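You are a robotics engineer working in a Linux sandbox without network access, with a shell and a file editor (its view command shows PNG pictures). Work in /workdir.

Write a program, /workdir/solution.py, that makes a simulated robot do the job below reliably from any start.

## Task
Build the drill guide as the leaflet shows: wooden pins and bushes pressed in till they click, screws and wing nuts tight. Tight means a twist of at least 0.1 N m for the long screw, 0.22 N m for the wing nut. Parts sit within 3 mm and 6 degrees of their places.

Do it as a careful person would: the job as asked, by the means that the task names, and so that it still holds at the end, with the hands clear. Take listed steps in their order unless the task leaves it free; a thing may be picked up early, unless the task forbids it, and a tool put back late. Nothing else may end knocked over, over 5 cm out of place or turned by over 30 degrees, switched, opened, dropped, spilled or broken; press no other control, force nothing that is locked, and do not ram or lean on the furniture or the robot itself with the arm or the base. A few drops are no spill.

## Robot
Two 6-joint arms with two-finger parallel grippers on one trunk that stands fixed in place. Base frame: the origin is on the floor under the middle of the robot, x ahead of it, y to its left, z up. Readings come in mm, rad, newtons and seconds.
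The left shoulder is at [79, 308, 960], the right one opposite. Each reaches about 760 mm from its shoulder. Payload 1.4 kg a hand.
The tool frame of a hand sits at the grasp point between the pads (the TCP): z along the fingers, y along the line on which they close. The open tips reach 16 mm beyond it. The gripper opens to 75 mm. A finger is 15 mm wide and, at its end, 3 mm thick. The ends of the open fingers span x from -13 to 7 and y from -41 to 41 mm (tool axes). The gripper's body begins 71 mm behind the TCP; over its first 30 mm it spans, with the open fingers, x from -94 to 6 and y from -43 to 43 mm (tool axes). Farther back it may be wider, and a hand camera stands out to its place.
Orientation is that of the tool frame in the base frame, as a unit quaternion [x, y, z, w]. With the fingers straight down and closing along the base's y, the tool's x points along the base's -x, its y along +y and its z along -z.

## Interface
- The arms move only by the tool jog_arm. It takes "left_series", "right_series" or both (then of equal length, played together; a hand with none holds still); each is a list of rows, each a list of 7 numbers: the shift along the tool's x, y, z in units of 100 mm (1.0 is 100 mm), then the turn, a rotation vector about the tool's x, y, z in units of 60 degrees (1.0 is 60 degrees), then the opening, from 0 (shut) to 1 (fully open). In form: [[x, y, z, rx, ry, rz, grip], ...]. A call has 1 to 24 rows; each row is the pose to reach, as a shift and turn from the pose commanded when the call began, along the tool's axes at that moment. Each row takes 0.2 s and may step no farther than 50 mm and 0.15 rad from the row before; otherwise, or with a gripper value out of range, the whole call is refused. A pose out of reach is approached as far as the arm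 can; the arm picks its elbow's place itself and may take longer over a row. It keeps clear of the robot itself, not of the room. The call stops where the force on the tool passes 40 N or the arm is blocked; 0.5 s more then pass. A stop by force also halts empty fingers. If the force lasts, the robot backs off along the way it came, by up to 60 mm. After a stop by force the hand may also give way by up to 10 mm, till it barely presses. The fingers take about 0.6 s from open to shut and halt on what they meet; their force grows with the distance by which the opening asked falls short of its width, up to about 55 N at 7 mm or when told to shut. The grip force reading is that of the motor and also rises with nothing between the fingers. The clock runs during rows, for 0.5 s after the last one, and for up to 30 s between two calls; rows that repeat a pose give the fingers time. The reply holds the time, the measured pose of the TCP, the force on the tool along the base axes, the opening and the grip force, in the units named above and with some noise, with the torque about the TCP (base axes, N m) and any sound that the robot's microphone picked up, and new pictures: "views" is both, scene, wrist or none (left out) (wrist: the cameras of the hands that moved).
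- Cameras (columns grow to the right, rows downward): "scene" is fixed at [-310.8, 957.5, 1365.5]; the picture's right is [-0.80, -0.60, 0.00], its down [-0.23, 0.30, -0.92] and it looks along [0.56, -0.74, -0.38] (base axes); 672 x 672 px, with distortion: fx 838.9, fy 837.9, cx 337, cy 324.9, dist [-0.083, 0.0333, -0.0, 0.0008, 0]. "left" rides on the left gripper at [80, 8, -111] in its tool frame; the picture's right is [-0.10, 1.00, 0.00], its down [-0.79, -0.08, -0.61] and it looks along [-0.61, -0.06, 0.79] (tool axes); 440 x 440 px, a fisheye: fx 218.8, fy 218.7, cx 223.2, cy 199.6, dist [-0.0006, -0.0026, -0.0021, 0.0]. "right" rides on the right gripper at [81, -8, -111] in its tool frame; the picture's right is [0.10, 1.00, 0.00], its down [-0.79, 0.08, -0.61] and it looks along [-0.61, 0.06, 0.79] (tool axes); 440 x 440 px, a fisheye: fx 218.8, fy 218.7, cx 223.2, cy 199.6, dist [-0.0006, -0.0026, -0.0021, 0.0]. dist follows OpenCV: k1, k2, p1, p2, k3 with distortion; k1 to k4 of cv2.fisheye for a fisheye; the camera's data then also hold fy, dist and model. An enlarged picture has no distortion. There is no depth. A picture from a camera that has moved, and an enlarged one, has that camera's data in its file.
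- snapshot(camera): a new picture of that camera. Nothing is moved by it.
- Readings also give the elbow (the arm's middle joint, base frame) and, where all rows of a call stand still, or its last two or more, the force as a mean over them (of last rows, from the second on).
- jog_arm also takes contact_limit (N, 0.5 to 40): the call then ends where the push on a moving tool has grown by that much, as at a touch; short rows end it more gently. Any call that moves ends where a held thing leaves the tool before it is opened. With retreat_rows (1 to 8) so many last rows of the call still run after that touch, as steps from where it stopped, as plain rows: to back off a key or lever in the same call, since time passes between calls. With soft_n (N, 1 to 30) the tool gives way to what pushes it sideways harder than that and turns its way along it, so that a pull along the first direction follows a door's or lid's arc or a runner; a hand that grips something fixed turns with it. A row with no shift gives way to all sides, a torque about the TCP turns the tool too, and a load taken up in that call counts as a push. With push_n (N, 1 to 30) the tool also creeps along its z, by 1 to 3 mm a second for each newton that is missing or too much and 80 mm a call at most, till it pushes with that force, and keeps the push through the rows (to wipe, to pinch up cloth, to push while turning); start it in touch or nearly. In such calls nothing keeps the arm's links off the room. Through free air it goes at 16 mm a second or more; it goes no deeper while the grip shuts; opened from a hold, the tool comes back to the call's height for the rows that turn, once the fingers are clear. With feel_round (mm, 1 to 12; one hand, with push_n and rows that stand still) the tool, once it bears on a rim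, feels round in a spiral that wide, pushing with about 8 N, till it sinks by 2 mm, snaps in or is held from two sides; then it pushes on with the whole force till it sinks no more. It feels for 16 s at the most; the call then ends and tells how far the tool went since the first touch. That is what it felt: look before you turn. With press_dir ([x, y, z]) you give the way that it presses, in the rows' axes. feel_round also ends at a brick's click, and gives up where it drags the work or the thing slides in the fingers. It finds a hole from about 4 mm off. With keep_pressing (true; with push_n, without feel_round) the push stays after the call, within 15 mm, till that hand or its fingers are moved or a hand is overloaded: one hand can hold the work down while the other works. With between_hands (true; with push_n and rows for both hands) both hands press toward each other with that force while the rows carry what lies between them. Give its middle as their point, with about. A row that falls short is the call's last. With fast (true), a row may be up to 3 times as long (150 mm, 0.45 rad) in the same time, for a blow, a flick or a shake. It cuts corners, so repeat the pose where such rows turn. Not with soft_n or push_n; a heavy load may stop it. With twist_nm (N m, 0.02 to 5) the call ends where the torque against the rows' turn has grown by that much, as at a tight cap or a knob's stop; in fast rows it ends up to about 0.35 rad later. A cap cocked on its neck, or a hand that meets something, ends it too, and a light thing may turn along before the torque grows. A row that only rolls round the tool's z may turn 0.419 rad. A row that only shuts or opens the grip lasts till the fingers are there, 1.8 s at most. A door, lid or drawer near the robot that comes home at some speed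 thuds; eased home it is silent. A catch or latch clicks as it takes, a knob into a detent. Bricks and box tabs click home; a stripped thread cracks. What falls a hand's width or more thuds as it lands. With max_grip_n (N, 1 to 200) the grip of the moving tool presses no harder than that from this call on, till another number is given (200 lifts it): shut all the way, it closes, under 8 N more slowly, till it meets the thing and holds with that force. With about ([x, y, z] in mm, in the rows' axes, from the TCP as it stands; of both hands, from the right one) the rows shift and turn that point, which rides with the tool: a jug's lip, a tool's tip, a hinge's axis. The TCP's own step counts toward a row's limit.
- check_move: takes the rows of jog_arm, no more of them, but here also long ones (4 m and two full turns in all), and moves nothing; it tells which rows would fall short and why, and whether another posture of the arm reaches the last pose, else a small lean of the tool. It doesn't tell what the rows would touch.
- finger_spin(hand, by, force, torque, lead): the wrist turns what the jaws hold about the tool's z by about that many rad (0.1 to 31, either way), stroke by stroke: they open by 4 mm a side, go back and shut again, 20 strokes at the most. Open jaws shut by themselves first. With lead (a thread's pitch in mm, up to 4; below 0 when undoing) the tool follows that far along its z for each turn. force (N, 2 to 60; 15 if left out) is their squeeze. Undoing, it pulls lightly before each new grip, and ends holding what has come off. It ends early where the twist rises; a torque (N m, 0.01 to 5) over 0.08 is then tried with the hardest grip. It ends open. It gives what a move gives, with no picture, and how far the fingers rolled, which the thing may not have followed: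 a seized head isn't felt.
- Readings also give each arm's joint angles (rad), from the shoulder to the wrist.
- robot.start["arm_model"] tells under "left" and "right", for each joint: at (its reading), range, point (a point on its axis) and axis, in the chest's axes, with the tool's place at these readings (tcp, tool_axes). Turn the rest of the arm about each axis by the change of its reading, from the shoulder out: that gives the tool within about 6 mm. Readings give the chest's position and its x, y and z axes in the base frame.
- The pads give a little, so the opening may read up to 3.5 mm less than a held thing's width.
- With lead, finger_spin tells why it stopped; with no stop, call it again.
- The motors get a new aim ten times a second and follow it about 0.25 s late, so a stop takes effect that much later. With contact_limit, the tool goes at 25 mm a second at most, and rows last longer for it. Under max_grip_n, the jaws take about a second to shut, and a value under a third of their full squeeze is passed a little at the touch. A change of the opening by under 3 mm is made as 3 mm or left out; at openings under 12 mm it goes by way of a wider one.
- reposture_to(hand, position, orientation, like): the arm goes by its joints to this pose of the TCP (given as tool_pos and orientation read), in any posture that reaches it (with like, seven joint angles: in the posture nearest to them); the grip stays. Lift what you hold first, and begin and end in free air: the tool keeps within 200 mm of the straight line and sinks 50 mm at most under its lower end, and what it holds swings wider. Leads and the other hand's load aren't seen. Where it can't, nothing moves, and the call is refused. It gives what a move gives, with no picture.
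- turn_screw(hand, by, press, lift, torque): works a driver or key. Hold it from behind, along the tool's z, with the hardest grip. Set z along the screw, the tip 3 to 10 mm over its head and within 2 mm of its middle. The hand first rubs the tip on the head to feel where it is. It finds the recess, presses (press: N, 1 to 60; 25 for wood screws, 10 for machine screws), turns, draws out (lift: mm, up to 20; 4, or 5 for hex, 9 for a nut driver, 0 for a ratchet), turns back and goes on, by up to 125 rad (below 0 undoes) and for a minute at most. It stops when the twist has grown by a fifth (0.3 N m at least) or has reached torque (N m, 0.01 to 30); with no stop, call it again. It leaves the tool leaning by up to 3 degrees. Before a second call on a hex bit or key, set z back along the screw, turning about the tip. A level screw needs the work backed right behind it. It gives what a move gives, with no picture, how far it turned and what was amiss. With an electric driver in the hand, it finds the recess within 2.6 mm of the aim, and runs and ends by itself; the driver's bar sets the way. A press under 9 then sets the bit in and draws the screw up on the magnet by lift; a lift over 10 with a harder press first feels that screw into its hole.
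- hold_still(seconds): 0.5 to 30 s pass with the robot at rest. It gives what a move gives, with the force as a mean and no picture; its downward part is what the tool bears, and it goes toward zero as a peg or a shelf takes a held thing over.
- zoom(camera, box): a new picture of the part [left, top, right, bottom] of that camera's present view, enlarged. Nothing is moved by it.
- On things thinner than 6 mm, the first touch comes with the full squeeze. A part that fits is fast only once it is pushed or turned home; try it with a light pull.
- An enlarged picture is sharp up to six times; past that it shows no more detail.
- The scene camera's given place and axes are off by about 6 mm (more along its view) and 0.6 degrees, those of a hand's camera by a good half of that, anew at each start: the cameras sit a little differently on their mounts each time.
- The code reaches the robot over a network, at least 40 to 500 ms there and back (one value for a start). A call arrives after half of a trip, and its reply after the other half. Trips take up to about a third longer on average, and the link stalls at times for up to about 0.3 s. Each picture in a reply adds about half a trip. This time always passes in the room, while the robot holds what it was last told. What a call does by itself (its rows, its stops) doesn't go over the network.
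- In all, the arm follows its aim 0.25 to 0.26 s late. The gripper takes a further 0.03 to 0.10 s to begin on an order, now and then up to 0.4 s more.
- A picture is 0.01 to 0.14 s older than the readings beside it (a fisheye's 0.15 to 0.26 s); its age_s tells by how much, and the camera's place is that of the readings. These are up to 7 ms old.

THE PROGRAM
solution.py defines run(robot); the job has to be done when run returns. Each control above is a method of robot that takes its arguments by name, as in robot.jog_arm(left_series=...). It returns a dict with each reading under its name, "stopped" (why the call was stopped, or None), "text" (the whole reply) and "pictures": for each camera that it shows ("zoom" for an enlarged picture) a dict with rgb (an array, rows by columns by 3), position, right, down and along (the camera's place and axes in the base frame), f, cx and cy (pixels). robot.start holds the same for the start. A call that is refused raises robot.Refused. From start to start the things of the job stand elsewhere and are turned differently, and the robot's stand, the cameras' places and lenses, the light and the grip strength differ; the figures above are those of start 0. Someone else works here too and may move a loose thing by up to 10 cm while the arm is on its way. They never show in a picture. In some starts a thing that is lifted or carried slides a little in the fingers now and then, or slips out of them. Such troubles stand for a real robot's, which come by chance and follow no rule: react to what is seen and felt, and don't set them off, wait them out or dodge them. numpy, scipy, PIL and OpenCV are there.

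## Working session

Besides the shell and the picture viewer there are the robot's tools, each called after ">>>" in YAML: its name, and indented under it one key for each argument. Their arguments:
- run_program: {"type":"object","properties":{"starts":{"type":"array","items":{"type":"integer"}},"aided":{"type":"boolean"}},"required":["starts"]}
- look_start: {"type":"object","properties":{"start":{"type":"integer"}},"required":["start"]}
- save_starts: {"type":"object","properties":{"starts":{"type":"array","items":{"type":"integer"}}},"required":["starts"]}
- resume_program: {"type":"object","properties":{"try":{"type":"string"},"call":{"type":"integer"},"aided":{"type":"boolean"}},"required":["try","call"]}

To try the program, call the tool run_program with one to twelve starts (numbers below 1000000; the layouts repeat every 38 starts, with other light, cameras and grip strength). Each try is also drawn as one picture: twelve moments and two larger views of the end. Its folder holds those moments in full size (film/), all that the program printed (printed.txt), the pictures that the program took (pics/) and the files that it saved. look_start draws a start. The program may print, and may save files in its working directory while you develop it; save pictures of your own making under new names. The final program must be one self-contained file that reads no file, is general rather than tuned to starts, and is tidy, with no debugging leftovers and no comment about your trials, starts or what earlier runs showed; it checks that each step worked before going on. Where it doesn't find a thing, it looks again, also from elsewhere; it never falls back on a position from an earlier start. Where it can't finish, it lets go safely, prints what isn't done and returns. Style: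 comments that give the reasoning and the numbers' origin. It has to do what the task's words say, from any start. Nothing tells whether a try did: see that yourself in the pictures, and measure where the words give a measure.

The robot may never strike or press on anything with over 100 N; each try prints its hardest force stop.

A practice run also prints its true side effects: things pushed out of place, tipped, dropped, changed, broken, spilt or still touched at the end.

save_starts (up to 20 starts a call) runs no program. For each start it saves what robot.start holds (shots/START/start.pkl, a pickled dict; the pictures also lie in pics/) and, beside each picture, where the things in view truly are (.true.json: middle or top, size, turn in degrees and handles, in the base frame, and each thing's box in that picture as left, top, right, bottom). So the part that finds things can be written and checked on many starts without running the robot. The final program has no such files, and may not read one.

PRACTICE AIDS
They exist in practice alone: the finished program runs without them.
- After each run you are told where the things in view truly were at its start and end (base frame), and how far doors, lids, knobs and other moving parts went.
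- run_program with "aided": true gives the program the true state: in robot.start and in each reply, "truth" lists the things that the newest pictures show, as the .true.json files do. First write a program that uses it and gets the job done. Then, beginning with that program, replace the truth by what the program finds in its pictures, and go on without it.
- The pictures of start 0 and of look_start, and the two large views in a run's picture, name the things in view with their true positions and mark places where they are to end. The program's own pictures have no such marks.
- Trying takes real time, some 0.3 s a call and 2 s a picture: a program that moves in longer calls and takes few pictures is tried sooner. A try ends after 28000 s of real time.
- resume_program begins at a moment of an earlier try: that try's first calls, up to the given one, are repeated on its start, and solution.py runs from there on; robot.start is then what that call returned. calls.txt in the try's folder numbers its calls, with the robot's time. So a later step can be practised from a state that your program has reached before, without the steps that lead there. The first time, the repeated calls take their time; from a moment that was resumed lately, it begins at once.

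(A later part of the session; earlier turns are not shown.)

```bash
cd /workdir; cat src/50_cell.py src/55_survey.py
```

```text
# ======================================================================================
# Keeping clear of things
# ======================================================================================

def with_margins(*groups):
    """Rows of (x, y, z, margin, side): side tells which finger a point moves with."""
    return np.vstack([np.c_[points, np.full(len(points), margin), np.full(len(points), side)]
                      for points, margin, side in groups])


# The farther from the fingertips, the less exactly a point's place is known.
SHUT = finger_pieces(0)
HAND_SKIN = with_margins((skin(SHUT[0], 3), 0, -1), (skin(SHUT[3], 3), 0, 1),
                         *[(skin(SHUT[i], 7), margin, side) for i, margin, side in ((1, 1.5, -1), (2, 4, -1), (4, 1.5, 1), (5, 4, 1))],
                         *[(skin(piece, 11), 5, 0) for piece in HAND_PIECES + CAMERA_PIECES])
FINGER_SKIN = HAND_SKIN[HAND_SKIN[:, 4] != 0]
WRIST_SKIN = with_margins((skin(block((-40, 112), (-38, 38), (-40, 88)), 16), 10, 0))  # on the wrist pitch link


def finger_points(opening):
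    return FINGER_SKIN[:, :3] + np.outer(FINGER_SKIN[:, 4], Y * opening / 2)


class Thing:
    """A loose part: what kind it is, where it lies and, once it is built in, its seat."""

    def __init__(self, kind, T):
        self.kind, self.solid, self.pose, self.seat = kind, SOLIDS[kind], T, None

    @property
    def middle(self):
        return place(self.pose, self.solid.middle)


class Obstacles:
    """Convex pieces standing on the bench."""

    FIXED = [(faces_of(piece), piece.min(0), piece.max(0)) for piece in SUPPORTS + FURNITURE]

    def __init__(self, things, fixed=True):
        self.pieces = self.FIXED * fixed
        for thing in things:
            for faces, corners in zip(thing.solid.pieces, thing.solid.parts):
                corners = place(thing.pose, corners)
                self.pieces.append((faces @ inverse(thing.pose), corners.min(0), corners.max(0)))
        self.low, self.high = (np.array([piece[i] for piece in self.pieces]) for i in (1, 2))

    def clearance(self, points, margins=0.0, enough=12.0):
        """The least room that the points have beyond their margins, counted up to `enough`."""
        margins = np.broadcast_to(margins, len(points))
        reach = enough + margins.max()
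        close = ((self.low < points.max(0) + reach) & (self.high > points.min(0) - reach)).all(1)
        for i in np.nonzero(close)[0]:
            faces, low, high = self.pieces[i]
            near = ((points > low - reach) & (points < high + reach)).all(1)
            if near.any():
                enough = min(enough, ((points[near] @ faces[:, :3].T + faces[:, 3]).max(1) - margins[near]).min())
        return enough

    def around(self, arm, T, opening, load=None):
        """The room round a hand at T, and round the points (tool frame) of what it carries."""
        points = HAND_SKIN[:, :3] + np.outer(HAND_SKIN[:, 4], Y * opening / 2)
        wrist = shifted(chain(joints_for(shifted(T, -arm.base())))[3], arm.base())
        room = min(self.clearance(place(T, points), HAND_SKIN[:, 3]),
                   self.clearance(place(wrist, WRIST_SKIN[:, :3]), WRIST_SKIN[:, 3]))
        if T[0, 3] - arm.base()[0] < 290:
            room = min(room, arm.off_body(T) - 3)
        return room if load is None else min(room, self.clearance(place(T, load)))


class Cell:
    """The two arms and all that is known of the bench."""

    def __init__(self, robot):
        latest = dict(robot.start)
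        self.left, self.right = self.arms = [Arm(robot, name, latest) for name in ("left", "right")]
        self.things = []

    def all(self, kind):
        return [thing for thing in self.things if thing.kind == kind]

    def move(self, thing, T):
        """Takes up a new pose of a thing, and of all that is built onto it."""
        change = T @ inverse(thing.pose)
        whole = thing.kind == "board" or thing.seat
        for other in self.things:
            if other is thing or whole and (other.seat or other.kind == "board"):
                other.pose = change @ other.pose

    def obstacles(self, *without):
        held = [arm.held for arm in self.arms]
        return Obstacles([thing for thing in self.things if thing not in held + list(without)])

    def other(self, arm):
        return self.right if arm is self.left else self.left

    def home(self, arm):
        """Up and to its own side, where the arm is out of the other one's way."""
        return pose(arm.base() + (215, 40 * arm.side + 35, 20), hand_axes(0, 0))

    def park(self, arm):
        if gap(arm.pose(), self.home(arm))[0] > 25:
            self.travel(arm, self.home(arm), alone=False)

    def route(self, arm, start, goal):
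        """Poses from start to goal: up, across by the joints, and down; as low as is free.

        Returns the roomiest way that was tried, and by how much (mm) its room falls short.
        """
        obstacles = self.obstacles()
        load = arm.held and place(arm.hold, arm.held.solid.skin)

        def room(T):
            return obstacles.around(arm, T, arm.opening, load) if arm.slack(T) > 0 else -50

        def raised(T, height, pull):
            """Far out it has to be drawn in to get up, and close to the robot pushed out."""
            inward = unit((arm.base() - T[:3, 3]) * (1, 1, 0))
            return shifted(T, Z * max(height - T[2, 3], 0) + inward * pull * (1 if T[0, 3] > arm.errors[0] + 380 else -0.6))

        def straight(A, B):
            count = int(np.ceil(gap(A, B)[0] / 15))
            return [blend(A, B, (i + 1) / count) for i in range(count)]

        least = [min(6, room(T) - 0.5) for T in (start, goal)]
        lowest, best = min(start[2, 3], goal[2, 3]), (None, np.inf)
        for rise, pull in sorted(itertools.product((0, 25, 50, 80, 120, 170, 230), (0, 25, 60, 120)), key=sum):
            up, down = (raised(T, lowest + rise, pull) for T in (start, goal))
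            a, b = arm.joints(up), arm.joints(down)
            count = int(np.ceil(max(abs(b - a) @ (500, 500, 400, 220, 170, 45) / 45, abs(b - a).sum() / 0.17, 1)))
            across = [arm.true_pose(chain(a + (b - a) * (i + 1) / count)[-1]) for i in range(count)]
            legs = straight(start, up), across, straight(down, goal)
            needs, lack = (least[0], 6 if count > 2 else min(least), least[1]), 0.0
            for T, need in ((T, need) for leg, need in zip(legs, needs) for T in leg):
                lack = max(lack, need - room(T))
                if lack >= best[1]:
                    break
            else:
                best = [T for leg in legs for T in leg], lack
            if best[1] == 0:
                break
        return best

    def travel(self, arm, goal, alone=True):
        if alone:
            self.park(self.other(arm))
        for _ in range(3):
            poses, lack = self.route(arm, arm.pose(), goal)
            if lack > 0:
                there, back = self.route(arm, arm.pose(), self.home(arm)), self.route(arm, self.home(arm), goal)
                if max(there[1], back[1]) < lack:
                    poses, lack = there[0] + back[0], max(there[1], back[1])
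            if lack > 4:
                raise Trouble(f"no free way for the {arm.name} hand")
            stopped = arm.follow(poses)
            if not stopped:
                return
        raise Trouble(f"the {arm.name} arm was stopped on its way: {stopped}")

    def viewpoint(self, arm, x, y, z, yaw, lean):
        """The asked pose, or one drawn back and leant forward till it is free and in reach."""
        obstacles = self.obstacles()
        for back in range(0, 200, 15):
            inward = unit((arm.base() - (x, y, z)) * (1, 1, 0))
            T = pose((x, y, z + back / 4) + back * inward, hand_axes(yaw, lean + back / 8))
            if arm.slack(T) > 0.08 and obstacles.around(arm, T, arm.opening) >= 12:
                return T
        return None


# ======================================================================================
# The survey: where the arms stand, and how their readings are off
# ======================================================================================

# Hand poses (x, y, z, yaw, lean) that between them see all the mat from some 200 mm, and
# that spread each joint over the angles at which it will work.
VIEWPOINTS = {
    "left": [(410, 330, 850, 15, 0), (500, 340, 850, -10, 22), (440, 190, 870, 75, 25), (505, 200, 845, 0, 18),
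             (400, 170, 850, -10, -5), (440, 200, 880, -95, -25), (510, 70, 850, -20, 20), (400, 20, 850, -25, 5),
             (450, 40, 870, -80, 30), (470, -20, 870, -35, 22)],
    "right": [(400, -470, 850, -15, 0), (520, -460, 850, 0, 20), (515, -340, 850, 10, 15), (400, -330, 850, 15, 0),
              (440, -170, 880, -70, 30), (400, -200, 880, 80, -15), (530, -160, 870, 5, 30), (410, -90, 860, 30, 5),
              (450, -20, 870, 25, 20), (400, 60, 870, 55, 10)],
}


def adjust(arms, sightings, poses):
    """Fits the arms' errors, and the flat poses of the loose things, to all sightings at once.

    A sighting is (view, name, points, pixels, normals, weights): points of the thing `name`
    (one in `poses`, the "bench" or the "hand") were seen at these pixels, measured along the
    normals. The spread of the errors is the prior. Returns the median miss in pixels.
    """
    size = len(ERROR_SPREAD)
    first = {key: i * size for i, key in enumerate(arms)}
    first.update({name: len(arms) * size + 3 * i for i, name in enumerate(poses)})
    prior = np.r_[np.ones(len(arms) * size), np.full(3 * len(poses), 1e-6)]
    nudges = [flat_pose(*step[:2], 0, step[2] / 100) for step in 0.001 * np.eye(3)]
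    for _ in range(8):
        errors = np.concatenate([arm.errors / ERROR_SPREAD for arm in arms] + [np.zeros(3 * len(poses))])
        normal_matrix, gradient, misses, cameras = np.diag(prior), prior * errors, [], {}
        for view, name, points, pixels, normals, weights in sightings:
            if view not in cameras:
                varied = view.arm.errors + 0.001 * np.eye(size + 1, size, -1) * ERROR_SPREAD
                cameras[view] = [inverse((np.eye(4) if name == "hand" else view.arm.flange(view.q, view.torques, e))
                                         @ view.arm.mount @ view.arm.seat(e)) for e in varied]
            T = poses.get(name, np.eye(4))
            variants = [back @ T for back in cameras[view]] + [cameras[view][0] @ T @ nudge for nudge in nudges]
            miss, *others = (((project(view.lens, place(V, points)) - pixels) * normals).sum(1) for V in variants)
            slope = np.zeros((len(miss), len(prior)))
            slope[:, first[view.arm]:first[view.arm] + size] = (others[:size] - miss).T / 0.001
            if name in poses:
                slope[:, first[name]:first[name] + 3] = (others[size:] - miss).T / 0.001
            trust = weights / np.sqrt(1 + (miss / 0.5) ** 2)  # a far miss is likely a mismatch
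            normal_matrix += slope.T * trust @ slope
            gradient += slope.T * trust @ miss
            misses.append(miss)
        change = -np.linalg.solve(normal_matrix, gradient)
        for arm in arms:
            arm.errors = arm.errors + change[first[arm]:first[arm] + size] * ERROR_SPREAD
        for name in poses:
            x, y, yaw = change[first[name]:first[name] + 3]
            poses[name] = poses[name] @ flat_pose(x, y, 0, yaw / 100)
    return np.median(abs(np.concatenate(misses)))


def hole_sighting(view, name, holes, pixels):
    """Hole centres as a sighting: each is measured across and down the picture."""
    return (view, name, np.repeat(holes, 2, 0), np.repeat(pixels, 2, 0),
            np.tile(np.eye(2), (len(holes), 1)), np.full(2 * len(holes), 4.0))


def find_bench(cell):
    """Looks for the racks from above all tall things; that tells roughly where the arms stand."""
    arm = cell.left
    for x, y in ((400, 230), (440, 300), (350, 130), (440, 130), (350, 350)):
        arm.follow(arm.line(pose((x, y, 965), hand_axes(0, 3)), 40), wait=3)
        view = arm.snapshot()
        found = find_pattern(view, dark_spots(view), RACK_HOLES, RACK_HOLES[0, 2], 7, yaw_limit=0.5)
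        if found:
            adjust([arm], [hole_sighting(view, "bench", *found[1:])], {})
            cell.right.errors[:2] = arm.errors[:2]
            return
    raise Trouble("the racks are nowhere to be seen")


def commonest(poses):
    """The pose that most of the others agree with."""
    return max(poses, key=lambda A: sum(gap(A, B)[0] < 25 and gap(A, B)[1] < 0.2 for B in poses))


def find_slab(views, kind):
    """The rough pose of the board (pale wood) or the fence (dark wood), from a plan of its colour."""
    solid = SOLIDS[kind]
    red, green, blue = cv2.GaussianBlur(mosaic(views, MAT + 20)[0], (0, 0), 1.5).transpose(2, 0, 1)
    if kind == "board":
        likely = (red - blue > 0.12) & (red - green < 0.3) & (green > 0.1)
    else:
        likely = (red - green > 0.12) & (red - green < 0.65) & (green < 0.05)
    likely = cv2.resize((likely & (PLAN_Y < 330)).astype(np.float32), None, fx=0.5, fy=0.5, interpolation=cv2.INTER_AREA)
    x, y = np.mgrid[-200:201:2, -200:201:2]
    best = []
    for yaw in np.radians(np.arange(-45, 45, 1.5)):
        beyond = np.maximum(abs(x * np.cos(yaw) + y * np.sin(yaw)) - solid.high[0],
                            abs(y * np.cos(yaw) - x * np.sin(yaw)) - solid.high[1])
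        template = np.where(beyond < 0, 1, np.where(beyond < 14, -0.8, 0)).astype(np.float32)
        score = cv2.filter2D(likely, -1, template, borderType=cv2.BORDER_CONSTANT) / (beyond < 0).sum()
        i, j = np.unravel_index(score.argmax(), score.shape)
        best.append((score[i, j], PLAN_X[2 * i], PLAN_Y[2 * j], MAT, yaw))
    return flat_pose(*max(best)[1:]) if max(best)[0] > 0.3 else None


def edge_sightings(view, poses, rough):
    """Matches the edges of all big things. rough: first shift the whole scene onto the picture."""
    solids = {"bench": (BENCH, np.eye(4)), **{name: (SOLIDS[name], T) for name, T in poses.items()}}
    offset = np.eye(4)
    if rough:
        scene = Solid.joined(solids.values())
        scene.middle = view.on_plane(np.array([[220.0, 110.0]]), MAT)[0]
        offset = search(scene, [offset], [view], grid(26, 2), most=400)[0]
        offset = fit(scene, offset, [view], freedom(4 * np.eye(3), 0.02 * np.eye(3)), 4)[0]
    sightings = []
    for name, (solid, T) in solids.items():
        cover = [(other, offset @ there) for other, there in solids.values() if other is not solid]
        points, normals = visible_edges(solid, offset @ T, view, cover, 400)
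        near = view.scale(place(T, points)) > 0.6
        points, normals = points[near], normals[near]
        if len(points) >= 8:
            pixels = view.pixels(place(offset @ T, points))
            way, worth = nearest_edges(view, pixels, normals, 1.5)
            sightings.append((view, name, points, pixels + way[:, None] * normals, normals, worth ** 2))
    return sightings


def finger_sightings(arm):
    """The fingertips at two openings: the known way between them tells how far off they are."""
    sightings, offset = [], np.eye(4)
    for opening in (14, 45, 75):
        # Their rounded corners make the tips look shorter than they are.
        tips = Solid([piece - (0.7, 0, 2.5) for piece in finger_pieces(arm.grip(opening))[::3]], spacing=0.6)
        tips.samples = tips.samples[tips.samples[:, 2] > -6]
        view = arm.close_up(place(arm.pose(), tips.samples[:, :3]), 8)
        T = search(tips, [view.tool @ offset], [view], grid(2 if sightings else 10, 0.7, *view.pose[:3, :2].T), None)[0]
        T, support = fit(tips, T, [view], freedom(4 * np.eye(3)), 2, None)
        if support < 0.4:
            raise Trouble(f"the {arm.name} camera does not show its fingertips")
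        offset = inverse(view.tool) @ T
        points, normals = visible_edges(tips, T, view, None)
        pixels = view.pixels(place(T, points))
        way, worth = nearest_edges(view, pixels, normals, 1.5)
        sightings.append((view, "hand", points, pixels + way[:, None] * normals, normals, worth ** 2))
    return sightings


def survey(cell):
    """Takes pictures all over the mat, and of the fingertips against the pale board."""
    find_bench(cell)
    views, fingers = [], []
    for arm in cell.arms:
        for viewpoint in VIEWPOINTS[arm.name]:
            T = cell.viewpoint(arm, *viewpoint)
            if T is not None:
                cell.travel(arm, T)
                views.append(arm.snapshot())
        cell.travel(arm, cell.viewpoint(arm, 500, 60 * arm.side - 112, 850, -25 * arm.side, 15))
        fingers += finger_sightings(arm)
    return views, fingers


def calibrate(cell, views, fingers):
    """Calibrates both arms: first on the patterns of holes, then on all edges of the big things.

    Returns the poses of board, fence and plate.
    """
    sightings, plates = [], []
    for view in views:
        spots = dark_spots(view)
        racks = find_pattern(view, spots, RACK_HOLES, RACK_HOLES[0, 2], 7, yaw_limit=0.3)
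        plate = find_pattern(view, spots, PLATE_HOLES, MAT + 12, 9)
        if racks and np.linalg.norm(place(racks[0], RACK_HOLES[5, :3]) - RACK_HOLES[5, :3]) < 60:
            sightings.append(hole_sighting(view, "bench", *racks[1:]))
        if plate:
            sightings.append(hole_sighting(view, "plate", *plate[1:]))
            plates.append(plate[0])
    poses = {"plate": commonest(plates)} if plates else {}
    adjust(cell.arms, sightings + fingers, poses)
    for view in views:
        view.update()
    for kind in ("board", "fence"):
        T = find_slab(views, kind)
        if T is not None:
            guesses = [T @ flat_pose(0, 0, 0, yaw) for yaw in np.radians(np.arange(-5, 5.1, 1))]
            T = search(SOLIDS[kind], guesses, views, grid(16, 2), most=200)[0]
            poses[kind] = fit(SOLIDS[kind], T, views, freedom((5 * X, 5 * Y), (0.03 * Z,)), 3)[0]
    for rough in (True, True, False, False):
        sightings = [sighting for view in views for sighting in edge_sightings(view, poses, rough)]
        miss = adjust(cell.arms, sightings + fingers, poses)
        for view in views:
            view.update()
    return poses, miss, sightings
```

```bash
cd /workdir; cat src/60_parts.py src/65_grasps.py
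```

```text
# ======================================================================================
# Finding the loose parts
# ======================================================================================

# The tilts (degrees from upright) at which each kind can rest: on an end, on its side,
# on head and tip, or leaning on something.
TILTS = {
    "blue bush": (0, 25, 48, 72, 90, 180), "red bush": (0, 25, 48, 72, 90, 180),
    "index pin": (0, 30, 55, 75, 90, 180), "screw": (86, 70, 100), "pin": (90, 0),
    "wing nut": (90, 0, 120, 180), "stop block": (0,), "washer": (0,), "fence": (0,), "plate": (0,),
}
ROUND = {"blue bush", "red bush", "index pin", "screw", "pin", "washer"}


def floor_at(cell, points, *without):
    """The height of what lies under each point: table, mat, or a slab lying on the mat."""
    on_mat = (points[:, 0] > MAT_X[0]) & (points[:, 1] > MAT_Y[0]) & (points[:, 1] < MAT_Y[1])
    height = np.where(on_mat, MAT, TABLE)
    for thing in cell.things:
        if thing.kind in ("board", "fence", "plate") and thing not in without:
            corners = thing.solid.parts[0]
            local = place(inverse(thing.pose), points)
            top = thing.pose[2, 3] + corners[:, 2].max()
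            above = (abs(local[:, :2]) < corners[:, :2].max(0)).all(1) & (points[:, 2] > top - 6)
            height = np.where(above, np.maximum(height, top), height)
    return height


def let_down(cell, kind, T, *without):
    """A part's pose moved straight up or down till it touches what it lies on."""
    corners = place(T, SOLIDS[kind].corners)
    floor = floor_at(cell, corners * (1, 1, 0) + Z * place(T, SOLIDS[kind].middle)[2], *without)
    return shifted(T, Z * (floor - corners[:, 2]).max())


def resting(cell, kind, middle, tilt, yaw, *without):
    """A part tilted about its y axis, turned (degrees), and let down at a place."""
    T = pose(middle, turn(Z * np.radians(yaw)) @ turn(Y * np.radians(tilt))) @ pose(-SOLIDS[kind].middle)
    return let_down(cell, kind, T, *without)


def rest_poses(cell, kind, middle, *without):
    """All the ways in which a part may rest about a place."""
    step = {"screw": 5, "stop block": 6}.get(kind, 15)
    poses = []
    for tilt in TILTS[kind]:
        level = tilt % 180 == 0
        yaws = [0] if level and kind in ROUND else range(0, 180 if level else 360, step)
        poses += [resting(cell, kind, middle, tilt, yaw, *without) for yaw in yaws]
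    return poses


def tilt_of(T):
    return np.degrees(np.arccos(np.clip(T[2, 2], -1, 1)))


def resting_freedom(kind, T):
    """How a resting part's pose is uncertain. Its size in a picture is too poor a guide to its height."""
    turns, rise = [] if kind in ROUND else [0.15 * Z], 0.05
    if 10 < tilt_of(T) < 170:
        turns = [0.15 * Z, 0.1 * unit(np.cross(Z, T[:3, 2]))] + ([] if kind in ROUND else [0.12 * T[:3, 2]])
        rise = 0.25
    return freedom((4 * X, 4 * Y, rise * Z), turns)


def neighbours(cell, thing, middle, reach=70):
    """What may hide a part at this place, for `cover`."""
    near = [other for other in cell.things if other is not thing
            and np.linalg.norm(other.middle - middle) < other.solid.radius + reach]
    return [(other.solid, other.pose) for other in near] + [(RACK_SHAPES, np.eye(4))]


def recognise(cell, kind, middle, views, shifts, thing=None):
    """The rest pose near a place that the pictures bear out best, and how well they do."""
    solid, cover = SOLIDS[kind], neighbours(cell, thing, middle)
    guesses = rest_poses(cell, kind, middle, thing) + ([let_down(cell, kind, thing.pose, thing)] if thing else [])
    guesses = search(solid, guesses, views, shifts, cover, keep=5)
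    fits = [fit(solid, T, views, resting_freedom(kind, T), 2, cover) for T in guesses]
    T, support = max(fits, key=lambda result: result[1])
    if 0.5 < tilt_of(T) < 12:  # nothing rests at so slight a tilt
        T = let_down(cell, kind, swung(T, place(T, solid.middle), np.cross(T[:3, 2], Z)), thing)
        return fit(solid, T, views, resting_freedom(kind, T), 2, cover)
    return T, support


def peaks(values, spacing, least, most):
    """The highest values of a plan, a spacing apart, with their places."""
    values, found = values.copy(), []
    while len(found) < most and values.max() > least:
        i, j = np.unravel_index(values.argmax(), values.shape)
        found.append((values[i, j], np.array([PLAN_X[i], PLAN_Y[j], MAT + 10])))
        cv2.circle(values, (int(j), int(i)), spacing, 0, -1)
    return found


def disc(size):
    return cv2.getStructuringElement(cv2.MORPH_ELLIPSE, (size, size))


def gleams(plan, seen):
    """0 to 1 for bare metal: it is bluer than the mat, and has narrow highlights, as no shadow has."""
    # What runs on for 70 mm along x or y is the mat's edge or grain, so it is taken away.
    odd = [plan - median_filter(plan[::2, ::2], size).repeat(2, 0).repeat(2, 1)[:, :len(PLAN_Y)]
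           for size in ((35, 1, 1), (1, 35, 1))]
    hue = np.min([cv2.GaussianBlur(d @ (-0.4, -0.6, 1), (0, 0), 0.8) for d in odd], 0)
    narrow = cv2.morphologyEx(np.float32(np.where(seen, plan[..., 1], 3)), cv2.MORPH_TOPHAT, disc(9))
    highlight = np.min([narrow] + [abs(d[..., 1]) for d in odd], 0)
    seen = seen & (PLAN_X[:, None] > MAT_X[0] + 1) & (PLAN_Y > MAT_Y[0] + 3) & (plan @ (-1, 0, 1) < 0.5)
    return np.float32(np.clip(np.maximum(hue, 0) / 0.07 + highlight / 0.3 - 0.2, 0, 1) * seen)


def likely_places(cell, kind, views, most):
    """Where a plan shows the colour of this kind or, for bare metal, a gleam of its shape."""
    known = [place(thing.pose, part) for thing in cell.things for part in thing.solid.parts]
    plan, seen = mosaic(views, MAT + (4 if kind == "screw" else 10), known + FURNITURE)
    red, green, blue = plan.transpose(2, 0, 1)
    if kind in ("wing nut", "washer"):
        return peaks(cv2.GaussianBlur(gleams(plan, seen), (0, 0), 7), 28, 0.15, most)
    if kind == "screw":
        values, streaks = gleams(plan, seen), []
        x, y = np.mgrid[-20:21, -20:21]
        for yaw in np.radians(np.arange(0, 180, 12)):
            along, across = abs(x * np.cos(yaw) + y * np.sin(yaw)), abs(y * np.cos(yaw) - x * np.sin(yaw))
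            bar, flanks = (along < 17) & (across < 2.6), (along < 14) & (across > 6) & (across < 12)
            streaks.append(cv2.filter2D(values, -1, np.float32(bar / bar.sum() - 1.5 * flanks / flanks.sum())))
        return peaks(np.max(streaks, 0), 22, 0.12, most)
    colour = {"blue bush": np.minimum(blue - red - 0.45, blue - green - 0.15),
              "index pin": np.minimum(green - blue - 0.65, 0.4 - red + green),
              "pin": np.minimum(red - blue - 0.25, green)}.get(kind, red - green - 0.55) > 0
    # Stop blocks and red bushes differ in size: only a block, its hole filled, holds a 31 mm disc.
    wide = cv2.morphologyEx(np.uint8(binary_fill_holes(colour)), cv2.MORPH_OPEN, disc(31))
    colour = wide if kind == "stop block" else colour & (cv2.dilate(wide, disc(25)) == 0)
    size = 12 if kind == "stop block" else 5
    return peaks(cv2.GaussianBlur(np.float32(colour), (0, 0), size), 3 * size, 0.2, most)


def best_views(views, point, count=3):
    around = point + circle(12, 0, count=6)
    merit = [view.shows(around).mean() ** 2 * view.scale(point) * unit(view.eye - point)[2] for view in views]
    return [views[i] for i in np.argsort(merit)[::-1][:count] if merit[i] > 0.6 * max(merit) > 0]


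def find_parts(cell, kind, count, views):
    """Up to `count` parts of a kind that the cell does not know of yet, the clearest first."""
    found = []
    for likeness, middle in likely_places(cell, kind, views, count + 3):
        chosen = best_views(views, middle)
        if chosen:
            T, support = recognise(cell, kind, middle, chosen, grid(10, 1.5))
            found.append((likeness * support, T))
    things = []
    for _, T in sorted(found, key=lambda result: -result[0]):
        thing = Thing(kind, T)
        if all(np.linalg.norm(thing.middle - other.middle) > 14 for other in things + cell.things):
            things.append(thing)
    return things[:count]


# ======================================================================================
# Choosing grasps
# ======================================================================================

# Where the pads take a part: the height on its axis, the axis along which they close, the
# width there, and how much worse that is than the first choice. A grip from end to end
# cannot set a part upright; it serves to fetch one that lies awkwardly.
BUSH_GRIPS = [(19, Y, 18, 0), (16, Y, 18, 0.2), (10.5, Z, 21, 3)]
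GRIPS = {
    "pin": [(36, Y, 10, 0), (22, Y, 10, 1), (22, Z, 44, 3)],
    "blue bush": BUSH_GRIPS, "red bush": BUSH_GRIPS,
    "index pin": [(31, Y, 20, 0), (20.5, Z, 41, 4)],
    "screw": [(26, Y, 6, 0), (20, Y, 6, 0.4), (39.5, Y, 11, 3), (21, Z, 42, 4)],
    "wing nut": [(15, Y, 38, 0), (5, Z, 10, 3)],
    "washer": [(1, Y, 24, 0)],
    "stop block": [(13, Y, 36, 0), (13, X, 49, 0.3)],
    "fence": [(12, X, 30, 0)], "plate": [(7.5, X, 50, 0)],
}
# Where on the pads (x and z of the tool), and how much worse: low parts get only a corner.
PADS = [(0, 10, 0), (0, 12.5, 0.3), (3, 13.5, 0.6), (-2.5, 13.5, 0.6), (4.3, 15, 1.2), (-3.5, 15, 1.2)]
LEANS = np.r_[-39:-27:3, -27:42:6, 42:57:3, 57, 63]
SPINS = np.array([flat_pose(0, 0, 0, angle) for angle in np.radians(np.arange(0, 360, 15))])


def lean_of(T):
    return np.degrees(np.arctan2(-T[..., 2, 0], -T[..., 2, 2]))


def strain(arm, T):
    """How awkward tool poses (a stack) are; infinite where they are out of reach.

    At a lean of 15 degrees the fingertips are straight under the wrist, which suits pushing
    and turning. Near a joint's limit or a straight elbow the arm settles less exactly.
    """
    slack = arm.slack(T)
    cost = ((lean_of(T) - 15) / 30) ** 2 + (T[..., 2, 1] / 0.3) ** 2 + 3 * np.maximum(1 - slack / 0.45, 0) ** 2
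    return np.where(np.minimum(slack, arm.slack(pose(25 * Z) @ T)) > 0.04, cost, np.inf)


def fine_strain(arm, T):
    """As strain, for finding a hole: past 28 degrees of lean the camera sees its rim nearly edge on."""
    return 1.5 * strain(arm, T) + np.maximum(lean_of(T) - 28, 0) ** 2 / 40


def ease(arm, points, measure=strain):
    """The least strain with which an arm gets its fingertips to each point."""
    tools = np.array([pose(axes=hand_axes(yaw, lean)) for yaw in range(-90, 91, 30) for lean in range(5, 56, 10)])
    tools = np.tile(tools, (len(points), 1, 1, 1))
    tools[..., :3, 3] = points[:, None] + 25 * Z
    return np.minimum(measure(arm, tools).min(1), 50)


def cramp(obstacles, arm, T, opening):
    """How tight it is round a hand that comes down to T. Its tips may get close to what is below."""
    if obstacles.around(arm, T, opening) < 0.2:
        return np.inf
    room = min(obstacles.around(arm, shifted(T, height * Z), opening) for height in (3, 20))
    return 3 * max(1 - room / 3, 0) ** 2 if room > 0.2 else np.inf


def flips(kind, T):
    """The poses in which a part looks the same as at T, spins of round parts aside."""
    axes = {"stop block": (X, Y, Z), "fence": (Z,), "wing nut": (Z,), "pin": (Y,), "washer": (Y,)}.get(kind, ())
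    return [T] + [T @ swung(np.eye(4), SOLIDS[kind].middle, np.pi * axis) for axis in axes]


def nearest_alike(kind, T, other):
    """Of the poses in which a part looks as at T, the one that is turned least from another."""
    if kind not in ROUND:
        return min(flips(kind, T), key=lambda A: gap(A, other)[1])
    T = max(flips(kind, T), key=lambda A: A[:3, 2] @ other[:3, 2])
    mix = T[:3, :2].T @ other[:3, :2]
    return T @ flat_pose(0, 0, 0, np.arctan2(mix[1, 0] - mix[0, 1], mix[0, 0] + mix[1, 1]))


class Places:
    """The poses in which a part may be put down, each with how much worse it is than the best."""

    def __init__(self, cell, thing, poses, costs=0.0, early=0.0, measure=strain):
        """early: the hand may let go that much (mm) before the part is down."""
        self.poses, self.costs = np.array(poses), np.broadcast_to(costs, len(poses))
        self.obstacles, self.early, self.strain = cell.obstacles(thing), early, measure

    def bounds(self, arm, hold):
        """What each costs with this hold at the least, before the room round the hand is looked at."""
        return self.strain(arm, pose(Z * self.early) @ self.poses @ inverse(hold)) + self.costs

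    def best(self, arm, hold, opening):
        """The cost and the pose of the best one for this hold, or infinity and None."""
        costs, best = self.bounds(arm, hold), (np.inf, None)
        for i in np.argsort(costs)[:30]:
            if costs[i] >= best[0]:
                break
            cost = costs[i] + cramp(self.obstacles, arm, shifted(self.poses[i] @ inverse(hold), Z * self.early), opening)
            best = (cost, self.poses[i]) if cost < best[0] else best
        return best


class Grasp:
    """An arm, the pose of its tool and its opening, and the part's pose in the shut fingers."""

    def __init__(self, arm, T, opening, width, hold, cost):
        self.arm, self.pose, self.opening, self.width, self.hold, self.cost = arm, T, opening, width, hold, cost


def closing_frames(kind, T, axis):
    """The part's like poses whose closing axis is near enough to level, each with that axis."""
    frames = flips(kind, T)
    if (kind in ROUND or kind == "wing nut") and 15 < tilt_of(T) < 165:
        # The pads roll a lying nut level, and a round part is the same at any roll.
        frames = [A @ flat_pose(0, 0, 0, np.arctan(A[2, 1] / (A[2, 0] + 1e-9))) for A in frames]
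    if kind in ROUND and axis is Y:
        pairs = [(A @ spin, 1) for A in frames for spin in SPINS]
    else:
        pairs = itertools.product(frames, (1, -1))
    return [(A, sign * A[:3, :3] @ axis) for A, sign in pairs if abs(A[2, :3] @ axis) < 0.55]


def candidates(thing, skews):
    """All grasps of a part: tool poses, the part's poses once gripped, widths and costs.

    A skew is an angle by which the closing fingers turn the part on the mat.
    """
    rows = []
    leant = [(pose(axes=turn(-Y * np.radians(lean))) @ pose((-x, 0, -z)), cost) for lean in LEANS for x, z, cost in PADS]
    for (height, axis, width, cost), skew in itertools.product(GRIPS[thing.kind], skews):
        aligned = swung(thing.pose, place(thing.pose, Z * height), Z * np.radians(skew))
        for A, closing in closing_frames(thing.kind, aligned, axis):
            across = unit(np.cross(closing, -Z))
            upright = pose(place(A, Z * height), np.c_[across, closing, np.cross(across, closing)])
            rows += [(upright @ offset, A, width, cost + worse + abs(skew) / 8) for offset, worse in leant]
    return map(np.array, zip(*rows))


def lowest_of_hand(tools, widths, drop=0.0):
    """The height of the hand's lowest point for each tool pose. Its body may hang `drop` over an edge."""
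    fingers = (tools[:, 2, :3] @ np.vstack(SHUT).T).min(1) - abs(tools[:, 2, 1]) * widths / 2
    body = (tools[:, 2, :3] @ np.vstack(HAND_PIECES + CAMERA_PIECES).T).min(1) - 5
    return tools[:, 2, 3] + np.minimum(fingers, body + drop)


def choose_grasp(cell, thing, places, skews=(0,)):
    """The best grasp with which a part can be both taken and put in one of the places, or None."""
    obstacles, itself = cell.obstacles(thing), Obstacles([thing], fixed=False)
    alone = Obstacles([Thing(thing.kind, np.eye(4))], fixed=False)
    tools, parts, widths, costs = candidates(thing, skews)
    floor = floor_at(cell, thing.middle[None], thing)[0]
    costs = np.where(lowest_of_hand(tools, widths, floor - TABLE) > floor, costs, np.inf)
    priors = np.array([costs + strain(arm, tools) for arm in cell.arms])
    best, least, placing = None, np.inf, {}
    for side, i in zip(*np.unravel_index(np.argsort(priors, None), priors.shape)):
        if priors[side, i] >= least:
            break
        arm, T, width, hold = cell.arms[side], tools[i], widths[i], inverse(tools[i]) @ parts[i]
        key = (side, *np.rint(hold[:3] * (20, 20, 20, 1)).flat)
        if key not in placing:
            pinches = alone.clearance(place(inverse(hold), finger_points(width + 1.5))) < 0.3
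            placing[key] = np.inf if pinches else places.best(arm, hold, width + 6)[0]
        for extra, worse in ((10, 0), (6, 0.5), (22, 0.5), (34, 1)):
            cost, opening = priors[side, i] + placing[key] + worse, min(width + extra, 75)
            if cost < least and itself.clearance(place(T, finger_points(opening))) > 2.4:
                cost += cramp(obstacles, arm, T, opening)
                if cost < least:
                    best, least = Grasp(arm, T, opening, width, hold, cost), cost
    return best
```

```bash
cd /workdir; cat src/70_handling.py src/75_seating.py
```

```text
# ======================================================================================
# Taking and putting
# ======================================================================================

HOVER = 22.0  # mm over a grasp: the fingers do not hide the part yet
FLEX = 0.25  # mm per N: by so much the readings go on down when the tool is held up
TIP = np.array([2.0, 0, 17])  # in the tool's frame: what touches first at a usual lean
SLABS = ("board", "fence", "plate")


def slab_fit(solid, T, views, cover=(), reach=3.0, pivot=None):
    return fit(solid, T, views, freedom((3 * X, 3 * Y, 0.4 * Z), (0.02 * Z,)), reach, cover, pivot)


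def look_at(cell, arm, thing):
    """Updates a part's pose from close by. False where it is not there."""
    if thing.kind in SLABS:
        view, cover = arm.snapshot(), neighbours(cell, thing, thing.middle)
        guesses = [thing.pose @ flat_pose(0, 0, 0, yaw) for yaw in np.radians((-3, -1.5, 0, 1.5, 3))]
        T = search(thing.solid, guesses, [view], grid(8, 1.5), cover, most=200)[0]
        T, support = slab_fit(thing.solid, T, [view], cover)
    else:
        view = arm.close_up(place(thing.pose, thing.solid.corners), 12)
        T, support = recognise(cell, thing.kind, thing.middle, [view], view_grid(view, thing.middle, 9, 0.8, 0.55), thing)
    note("look", thing.kind, (view, thing.solid, T), support, place(T, thing.solid.middle) - thing.middle, tilt_of(T))
    if support > 0.45:
        thing.pose = nearest_alike(thing.kind, T, thing.pose)
    return support > 0.45


def come_down(arm, goal, floor):
    """Lowers the open hand to a grasp. Near the floor it goes by touch: friction leaves z 4 mm uncertain."""
    arm.follow(arm.line(shifted(goal, 4 * Z), 6))
    arm.trim(shifted(goal, 4 * Z), up=4.5)
    room = place(goal, finger_points(arm.opening))[:, 2].min() - floor
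    if room < 2.5:
        lower(arm, goal, room + 4, 1.8)
    else:
        lower(arm, goal, 0, 2.5)
        if arm.bearing() - arm.free < 2:
            arm.trim(goal, 1.5, 1.8)


def lower(arm, goal, depth, most, touching=False):
    """Goes down past `goal` by up to `depth`, holding its x and y, till something bears `most` N.

    Returns how far below the goal the tool has come. Unless it may be touching already, its
    first readings tell what force is read with nothing borne.
    """
    readings = [arm.bearing()]
    for _ in range(30):
        if not touching:
            arm.free = np.median(readings[:3])
        miss, load = goal[:3, 3] - arm.pose()[:3, 3], readings[-1] - arm.free
        sunk = miss[2] - FLEX * max(load, 0)
        note("lower", miss, load)
        if sunk > depth - 0.7 or load > most:
            break
        across = np.clip(miss * (0.7, 0.7, 0), -2, 2)
        # In free air a step of the aim goes straight down; in touch it has to be a straight force.
        stopped = (arm.nudge(push=min(1.5 + load / 3, 0.7 + most - load), wait=1) if load > 1.8
                   else arm.nudge(across - Z * min(depth - sunk + 0.5, 3.0 if sunk < 3 else 5.0), wait=1))
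        if stopped:
            raise Trouble(f"the {arm.name} hand was stopped on its way down: {stopped}")
        readings.append(arm.bearing())
    return sunk


def rise(arm, height):
    """Straight up, slowly at first, as the fingers or the part may still be between things."""
    start = arm.pose()
    steps = [shifted(start, Z * dz) for dz in np.arange(3, height + 1, 4.0)]
    return arm.follow([T for T in steps if arm.slack(T) > 0] or [start])


def take(cell, thing, grasp):
    """Takes a part with a planned grasp. False where the part turns out to lie otherwise."""
    arm, expected = grasp.arm, thing.pose
    arm.opening = grasp.opening
    cell.travel(arm, shifted(grasp.pose, HOVER * Z))
    if not look_at(cell, arm, thing):
        raise Lost(thing)
    goal = thing.pose @ inverse(expected) @ grasp.pose
    if gap(goal, grasp.pose)[0] > 8 or gap(goal, grasp.pose)[1] > 0.12 or np.isinf(cramp(cell.obstacles(thing), arm, shifted(goal, 1.5 * Z), arm.opening)):
        return False
    come_down(arm, goal, floor_at(cell, thing.middle[None], thing)[0])
    before = arm.pose()
    width = arm.grip(0)
    note("grip", width, grasp.width, (inverse(goal) @ before)[:3, 3], (inverse(before) @ arm.pose())[:3, 3])
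    if not grasp.width - 4 < width < grasp.width + 2.5:
        let_go(cell, arm, grasp.opening)
        return False
    # The pads centre the part; along and across them it is where the hand came to rest.
    arm.held, arm.hold = thing, pose((inverse(blend(before, arm.pose(), 0.5)) @ goal)[:3, 3] * (1, 0, 1)) @ grasp.hold
    rise(arm, 28)
    return True


def let_go(cell, arm, opening):
    arm.relax()
    arm.grip(opening)
    if arm.held:
        arm.held.pose, arm.held = arm.pose() @ arm.hold, None
    rise(arm, HOVER)


def put_down(cell, arm, target, opening):
    """Sets the held part down on a level top, by touch."""
    cell.travel(arm, shifted(target @ inverse(arm.hold), 10 * Z))
    look_in_hand(arm, arm.close_up(place(arm.pose() @ arm.hold, arm.held.solid.corners), 12))
    goal = target @ inverse(arm.hold)
    arm.follow(arm.line(shifted(goal, 4 * Z), 3))
    lower(arm, goal, 10, 2.2 + WEIGHTS.get(arm.held.kind, 0))
    let_go(cell, arm, opening)


def look_in_hand(arm, view, afresh=True):
    """Updates the hold, and returns how well the picture bears it out.

    afresh: the part has been carried, so it may have slid down or turned between the pads.
    """
    solid, T = arm.held.solid, view.tool @ arm.hold
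    closing, pad = view.tool[:3, 1], place(view.tool, 11 * Z)
    level = unit(np.cross(closing, Z))
    shifts = (2 * Z, 2.5 * unit(pad - view.eye)) if afresh else ()
    free = freedom((*shifts, 0.6 * level, 0.5 * closing), (0.015 * closing, 0.015 * level, 0.02 * Z))
    guesses = [(T, 0)]
    if afresh:
        slides = np.array([up * Z + side * closing for up in np.arange(-7, 7.1, 0.5) for side in (-1, -0.5, 0, 0.5, 1)])
        guesses += [(search(solid, [swung(T, pad, closing * angle)], [view], slides, most=200)[0], 0.02 + 0.6 * abs(angle))
                    for angle in (0, -0.06, 0.06, -0.13, 0.13)]
    fits = [(*fit(solid, guess, [view], free, 1.2 if afresh else 0.6, pivot=pad), doubt) for guess, doubt in guesses]
    T, support, _ = max(fits, key=lambda result: result[1] - result[2])
    note("in hand", arm.held.kind, (view, solid, T), support, (T - view.tool @ arm.hold)[:3, 3], np.degrees(turn_vector(inverse(arm.hold) @ inverse(view.tool) @ T)))
    arm.hold = inverse(view.tool) @ T
    return support


# ======================================================================================
# Setting a part into its seat
# ======================================================================================

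class Seat:
    """Where a part belongs, in the board's frame.

    travel: how far it goes down after it has met the rim of its hole, or the top of its peg.
    caught: from that depth on it cannot tip out any more. early: how much sooner than at the
    bottom the hand may let go.
    """

    def __init__(self, kind, position, travel, caught, early, push=6):
        self.kind, self.local, self.travel, self.caught, self.early = kind, pose(position), travel, caught, early
        self.push, self.entered, self.depth = push, 3.5 if kind in SLABS else 1.3, travel - early + 2

    def poses(self, cell):
        """All poses in which the part is right."""
        T = cell.all("board")[0].pose @ self.local
        return T @ SPINS if self.kind in ROUND or self.kind == "wing nut" else np.array(flips(self.kind, T))


# The leaflet's steps 2 to 10, in its order.
SEATS = ([Seat("pin", (40, y, 9), 12, 5, 2, 14) for y in (48, -48)]
         + [Seat("fence", (40, 0, 21), 32, 8, 1, 8), Seat("plate", (30, 0, 41), 12, 5, 1, 9)]
         + [Seat("screw", (40, y, 15), 38, 8, 24) for y in (80, -80)]
         + [Seat("red bush" if i % 2 else "blue bush", (17, 96 - 32 * i, 43), 10, 5, 0) for i in range(7)]
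         + [Seat("stop block", (0, y, 21), 29, 5, 1) for y in (156, -156)]
         + [Seat("washer", (0, y, 41), 9, 3, 4) for y in (156, -156)]
         + [Seat("wing nut", (0, y, 43), 7, 1.5, 3) for y in (156, -156)]
         + [Seat("index pin", (41, 0, 43), 10, 4, 2)])
ON_PLATE = ("screw", "blue bush", "red bush", "index pin")


def sight_work(cell, kind, views, point, rise=1.0, reach=7.0):
    """Fits what a part of this kind is set onto; the whole work is moved with it.

    Only what is rigid with the part's seat is fitted; all else just hides things.
    rise: how uncertain (mm) the height is. Returns how well the pictures bear the fit out.
    """
    rigid = ("plate",) if kind in ON_PLATE else ("board", "pin", "fence")
    members = [thing for thing in cell.things if thing.kind in rigid and (thing.seat or thing.kind == "board")]
    solid = Solid.joined([(thing.solid, inverse(members[0].pose) @ thing.pose) for thing in members])
    solid.middle = place(inverse(members[0].pose), point)
    arm = views[0].arm
    if arm.held:
        arm.held.pose = views[0].tool @ arm.hold
    cover = [(thing.solid, thing.pose) for thing in cell.things if thing not in members
             and np.linalg.norm(thing.middle - point) < thing.solid.radius + 90]
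    T = members[0].pose
    if reach:
        T = search(solid, [T], views, view_grid(views[-1], point, reach, reach / 8, rise / 2), cover, most=200)[0]
    spread = 3 if reach else 0.7
    T, support = fit(solid, T, views, freedom((spread * X, spread * Y, rise * Z), (0.012 * Z,)), max(reach / 4, 0.8), cover)
    note("work", kind, (views[-1], solid, T), support, place(T, solid.middle) - point, np.degrees(heading(T[:3, 0])))
    if support > 0.45:
        cell.move(members[0], T)
    return support


class Setting:
    """A held part on its way into its seat, where it is to lie in the pose `target`."""

    def __init__(self, cell, arm, seat, target):
        self.cell, self.arm, self.seat, self.thing = cell, arm, seat, arm.held
        self.board = cell.all("board")[0]
        self.local = inverse(self.board.pose) @ target
        self.touch = 2.2 + WEIGHTS.get(seat.kind, 0)  # N

    def entry(self):
        """The part's pose where it meets the rim of its hole, or the top of its peg."""
        return shifted(self.board.pose @ self.local, self.seat.travel * Z)

    def mouth(self):
        """The tool's pose for that."""
        return self.entry() @ inverse(self.arm.hold)

    def picture(self):
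        return self.arm.close_up(place(self.arm.pose() @ self.arm.hold, self.thing.solid.corners), 16)

    def first_look(self, offset):
        self.cell.travel(self.arm, shifted(self.mouth(), offset))
        views = [self.arm.snapshot()] + ([] if self.thing.kind in SLABS else [self.picture()])
        look_in_hand(self.arm, views[-1])
        sight_work(self.cell, self.thing.kind, views, self.entry()[:3, 3], 2.0)

    def feel_level(self):
        """Sets the part down beside its seat, to learn where along the camera's ray it is held.

        One camera cannot tell a part that is lower from one that is nearer; a touch can.
        """
        arm = self.arm
        aside = 6 * unit((self.entry() - self.mouth() @ arm.eye())[:3, 3] * (1, 1, 0))
        self.first_look(14 * Z + aside)
        beside = shifted(self.mouth(), aside)
        arm.follow(arm.line(shifted(beside, 4 * Z), 6))
        depth = lower(arm, beside, 10, self.touch)
        ray = (beside @ arm.hold - beside @ arm.eye())[:3, 3]
        note("felt", depth, arm.bearing() - arm.free)
        arm.hold = inverse(beside) @ shifted(beside @ arm.hold, ray / ray[2] * depth)

    def try_mouth(self):
        """Comes down on the seat from just above. Returns how deep the part goes at a light touch."""
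        arm = self.arm
        if self.thing.kind in SLABS:
            # A slab would hide the pins, so it is looked at on their near side.
            self.first_look(12 * Z - 42 * self.board.pose[:3, 0])
            arm.follow(arm.line(shifted(self.mouth(), 8 * Z), 8))
        else:
            arm.follow([shifted(arm.pose(), 4 * Z), shifted(self.mouth(), 4 * Z)])
            view = self.picture()
            look_in_hand(arm, view, afresh=False)
            sight_work(self.cell, self.thing.kind, [view], self.entry()[:3, 3], 0.1, 3)
        arm.trim(shifted(self.mouth(), 4 * Z), 0.7, 5, 3)
        depth = lower(arm, self.mouth(), self.seat.depth, self.touch)
        note("hop", (arm.pose() - self.mouth())[:3, 3], depth)
        return depth

    def set_in(self):
        """Returns whether the part has gone in so far that it cannot tip out.

        The arm is too soft to slide a part to its hole (it sticks, then jumps), so each try
        comes from above.
        """
        if self.thing.kind not in SLABS:
            self.feel_level()
        for _ in range(6):
            depth = self.try_mouth()
            if depth > self.seat.entered:
                depth = lower(self.arm, self.mouth(), self.seat.depth, self.seat.push, touching=True)
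                note("pushed", (self.arm.pose() - self.mouth())[:3, 3], depth, (self.picture(),))
            if depth > self.seat.caught:
                return True
        return False


def reach_for(cell, point, tip, opening, *without):
    """The arm, and its pose, that puts a point of the tool on a point of the bench most easily."""
    obstacles, best = cell.obstacles(*without), (np.inf, None, None)
    axes = [hand_axes(yaw, lean) for yaw in range(-120, 121, 15) for lean in range(-15, 46, 5)]
    tools = np.array([pose(point - R @ tip, R) for R in axes])
    for arm in cell.arms:
        costs = strain(arm, tools)
        for i in np.argsort(costs)[:40]:
            if costs[i] < best[0]:
                best = min(best, (costs[i] + cramp(obstacles, arm, tools[i], opening), arm, tools[i]), key=lambda b: b[0])
    if best[1] is None:
        raise Trouble(f"no hand gets at the place {point.round()}")
    return best[1:]


def measure(cell, arm, thing, seat):
    """How high (mm) a part stands over its seat, and how well the picture shows it there."""
    board = cell.all("board")[0]
    local = inverse(board.pose) @ nearest_alike(thing.kind, board.pose @ seat.local, thing.pose)
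    thing.pose = board.pose @ local
    view = arm.close_up(place(thing.pose, thing.solid.corners), 14)
    sight_work(cell, thing.kind, [view], thing.pose[:3, 3] + seat.travel * Z)
    home, cover = board.pose @ local, neighbours(cell, thing, thing.middle)
    T = search(thing.solid, [home], [view], np.outer(np.arange(-2, seat.travel + 1, 0.4), Z), cover, most=200)[0]
    free = freedom((3 * Z, 0.3 * X, 0.3 * Y), (0.02 * X, 0.02 * Y))
    thing.pose, support = fit(thing.solid, T, [view], free, 1, cover, pivot=home[:3, 3] + seat.travel * Z)
    note("high", (view, thing.solid, thing.pose), support, (thing.pose - home)[:3, 3])
    return (thing.pose - home)[2, 3], support


def press(cell, thing, seat, force):
    """Presses on a part's top with the fingertips."""
    opening, tip = 9 if "bush" in thing.kind else 0, TIP

    def top():
        return place(thing.pose, thing.solid.high[2] * Z)

    arm, T = reach_for(cell, top(), tip, opening, thing)
    arm.opening = 24
    cell.travel(arm, shifted(T, 12 * Z))
    measure(cell, arm, thing, seat)
    arm.grip(opening)
    T = shifted(T, top() - place(T, tip))
    arm.follow(arm.line(shifted(T, 3 * Z), 4))
    arm.trim(shifted(T, 3 * Z), 1.0, 5)
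    lower(arm, T, 8, 2.2)
    for _ in range(16):
        load = arm.bearing() - arm.free
        note("push", (arm.pose() - T)[:3, 3], load, arm.latest["text"].count("heard"))
        if load > force or arm.nudge(push=min(4, force + 1.5 - load), rows=2, wait=0):
            break
    note("pressed", (arm.close_up([top(), top() - 20 * Z], 16),))
    arm.follow([blend(arm.pose(), shifted(T, 12 * Z), share) for share in (0.3, 0.6, 1)])
    arm.grip(24)
    return measure(cell, arm, thing, seat)
```

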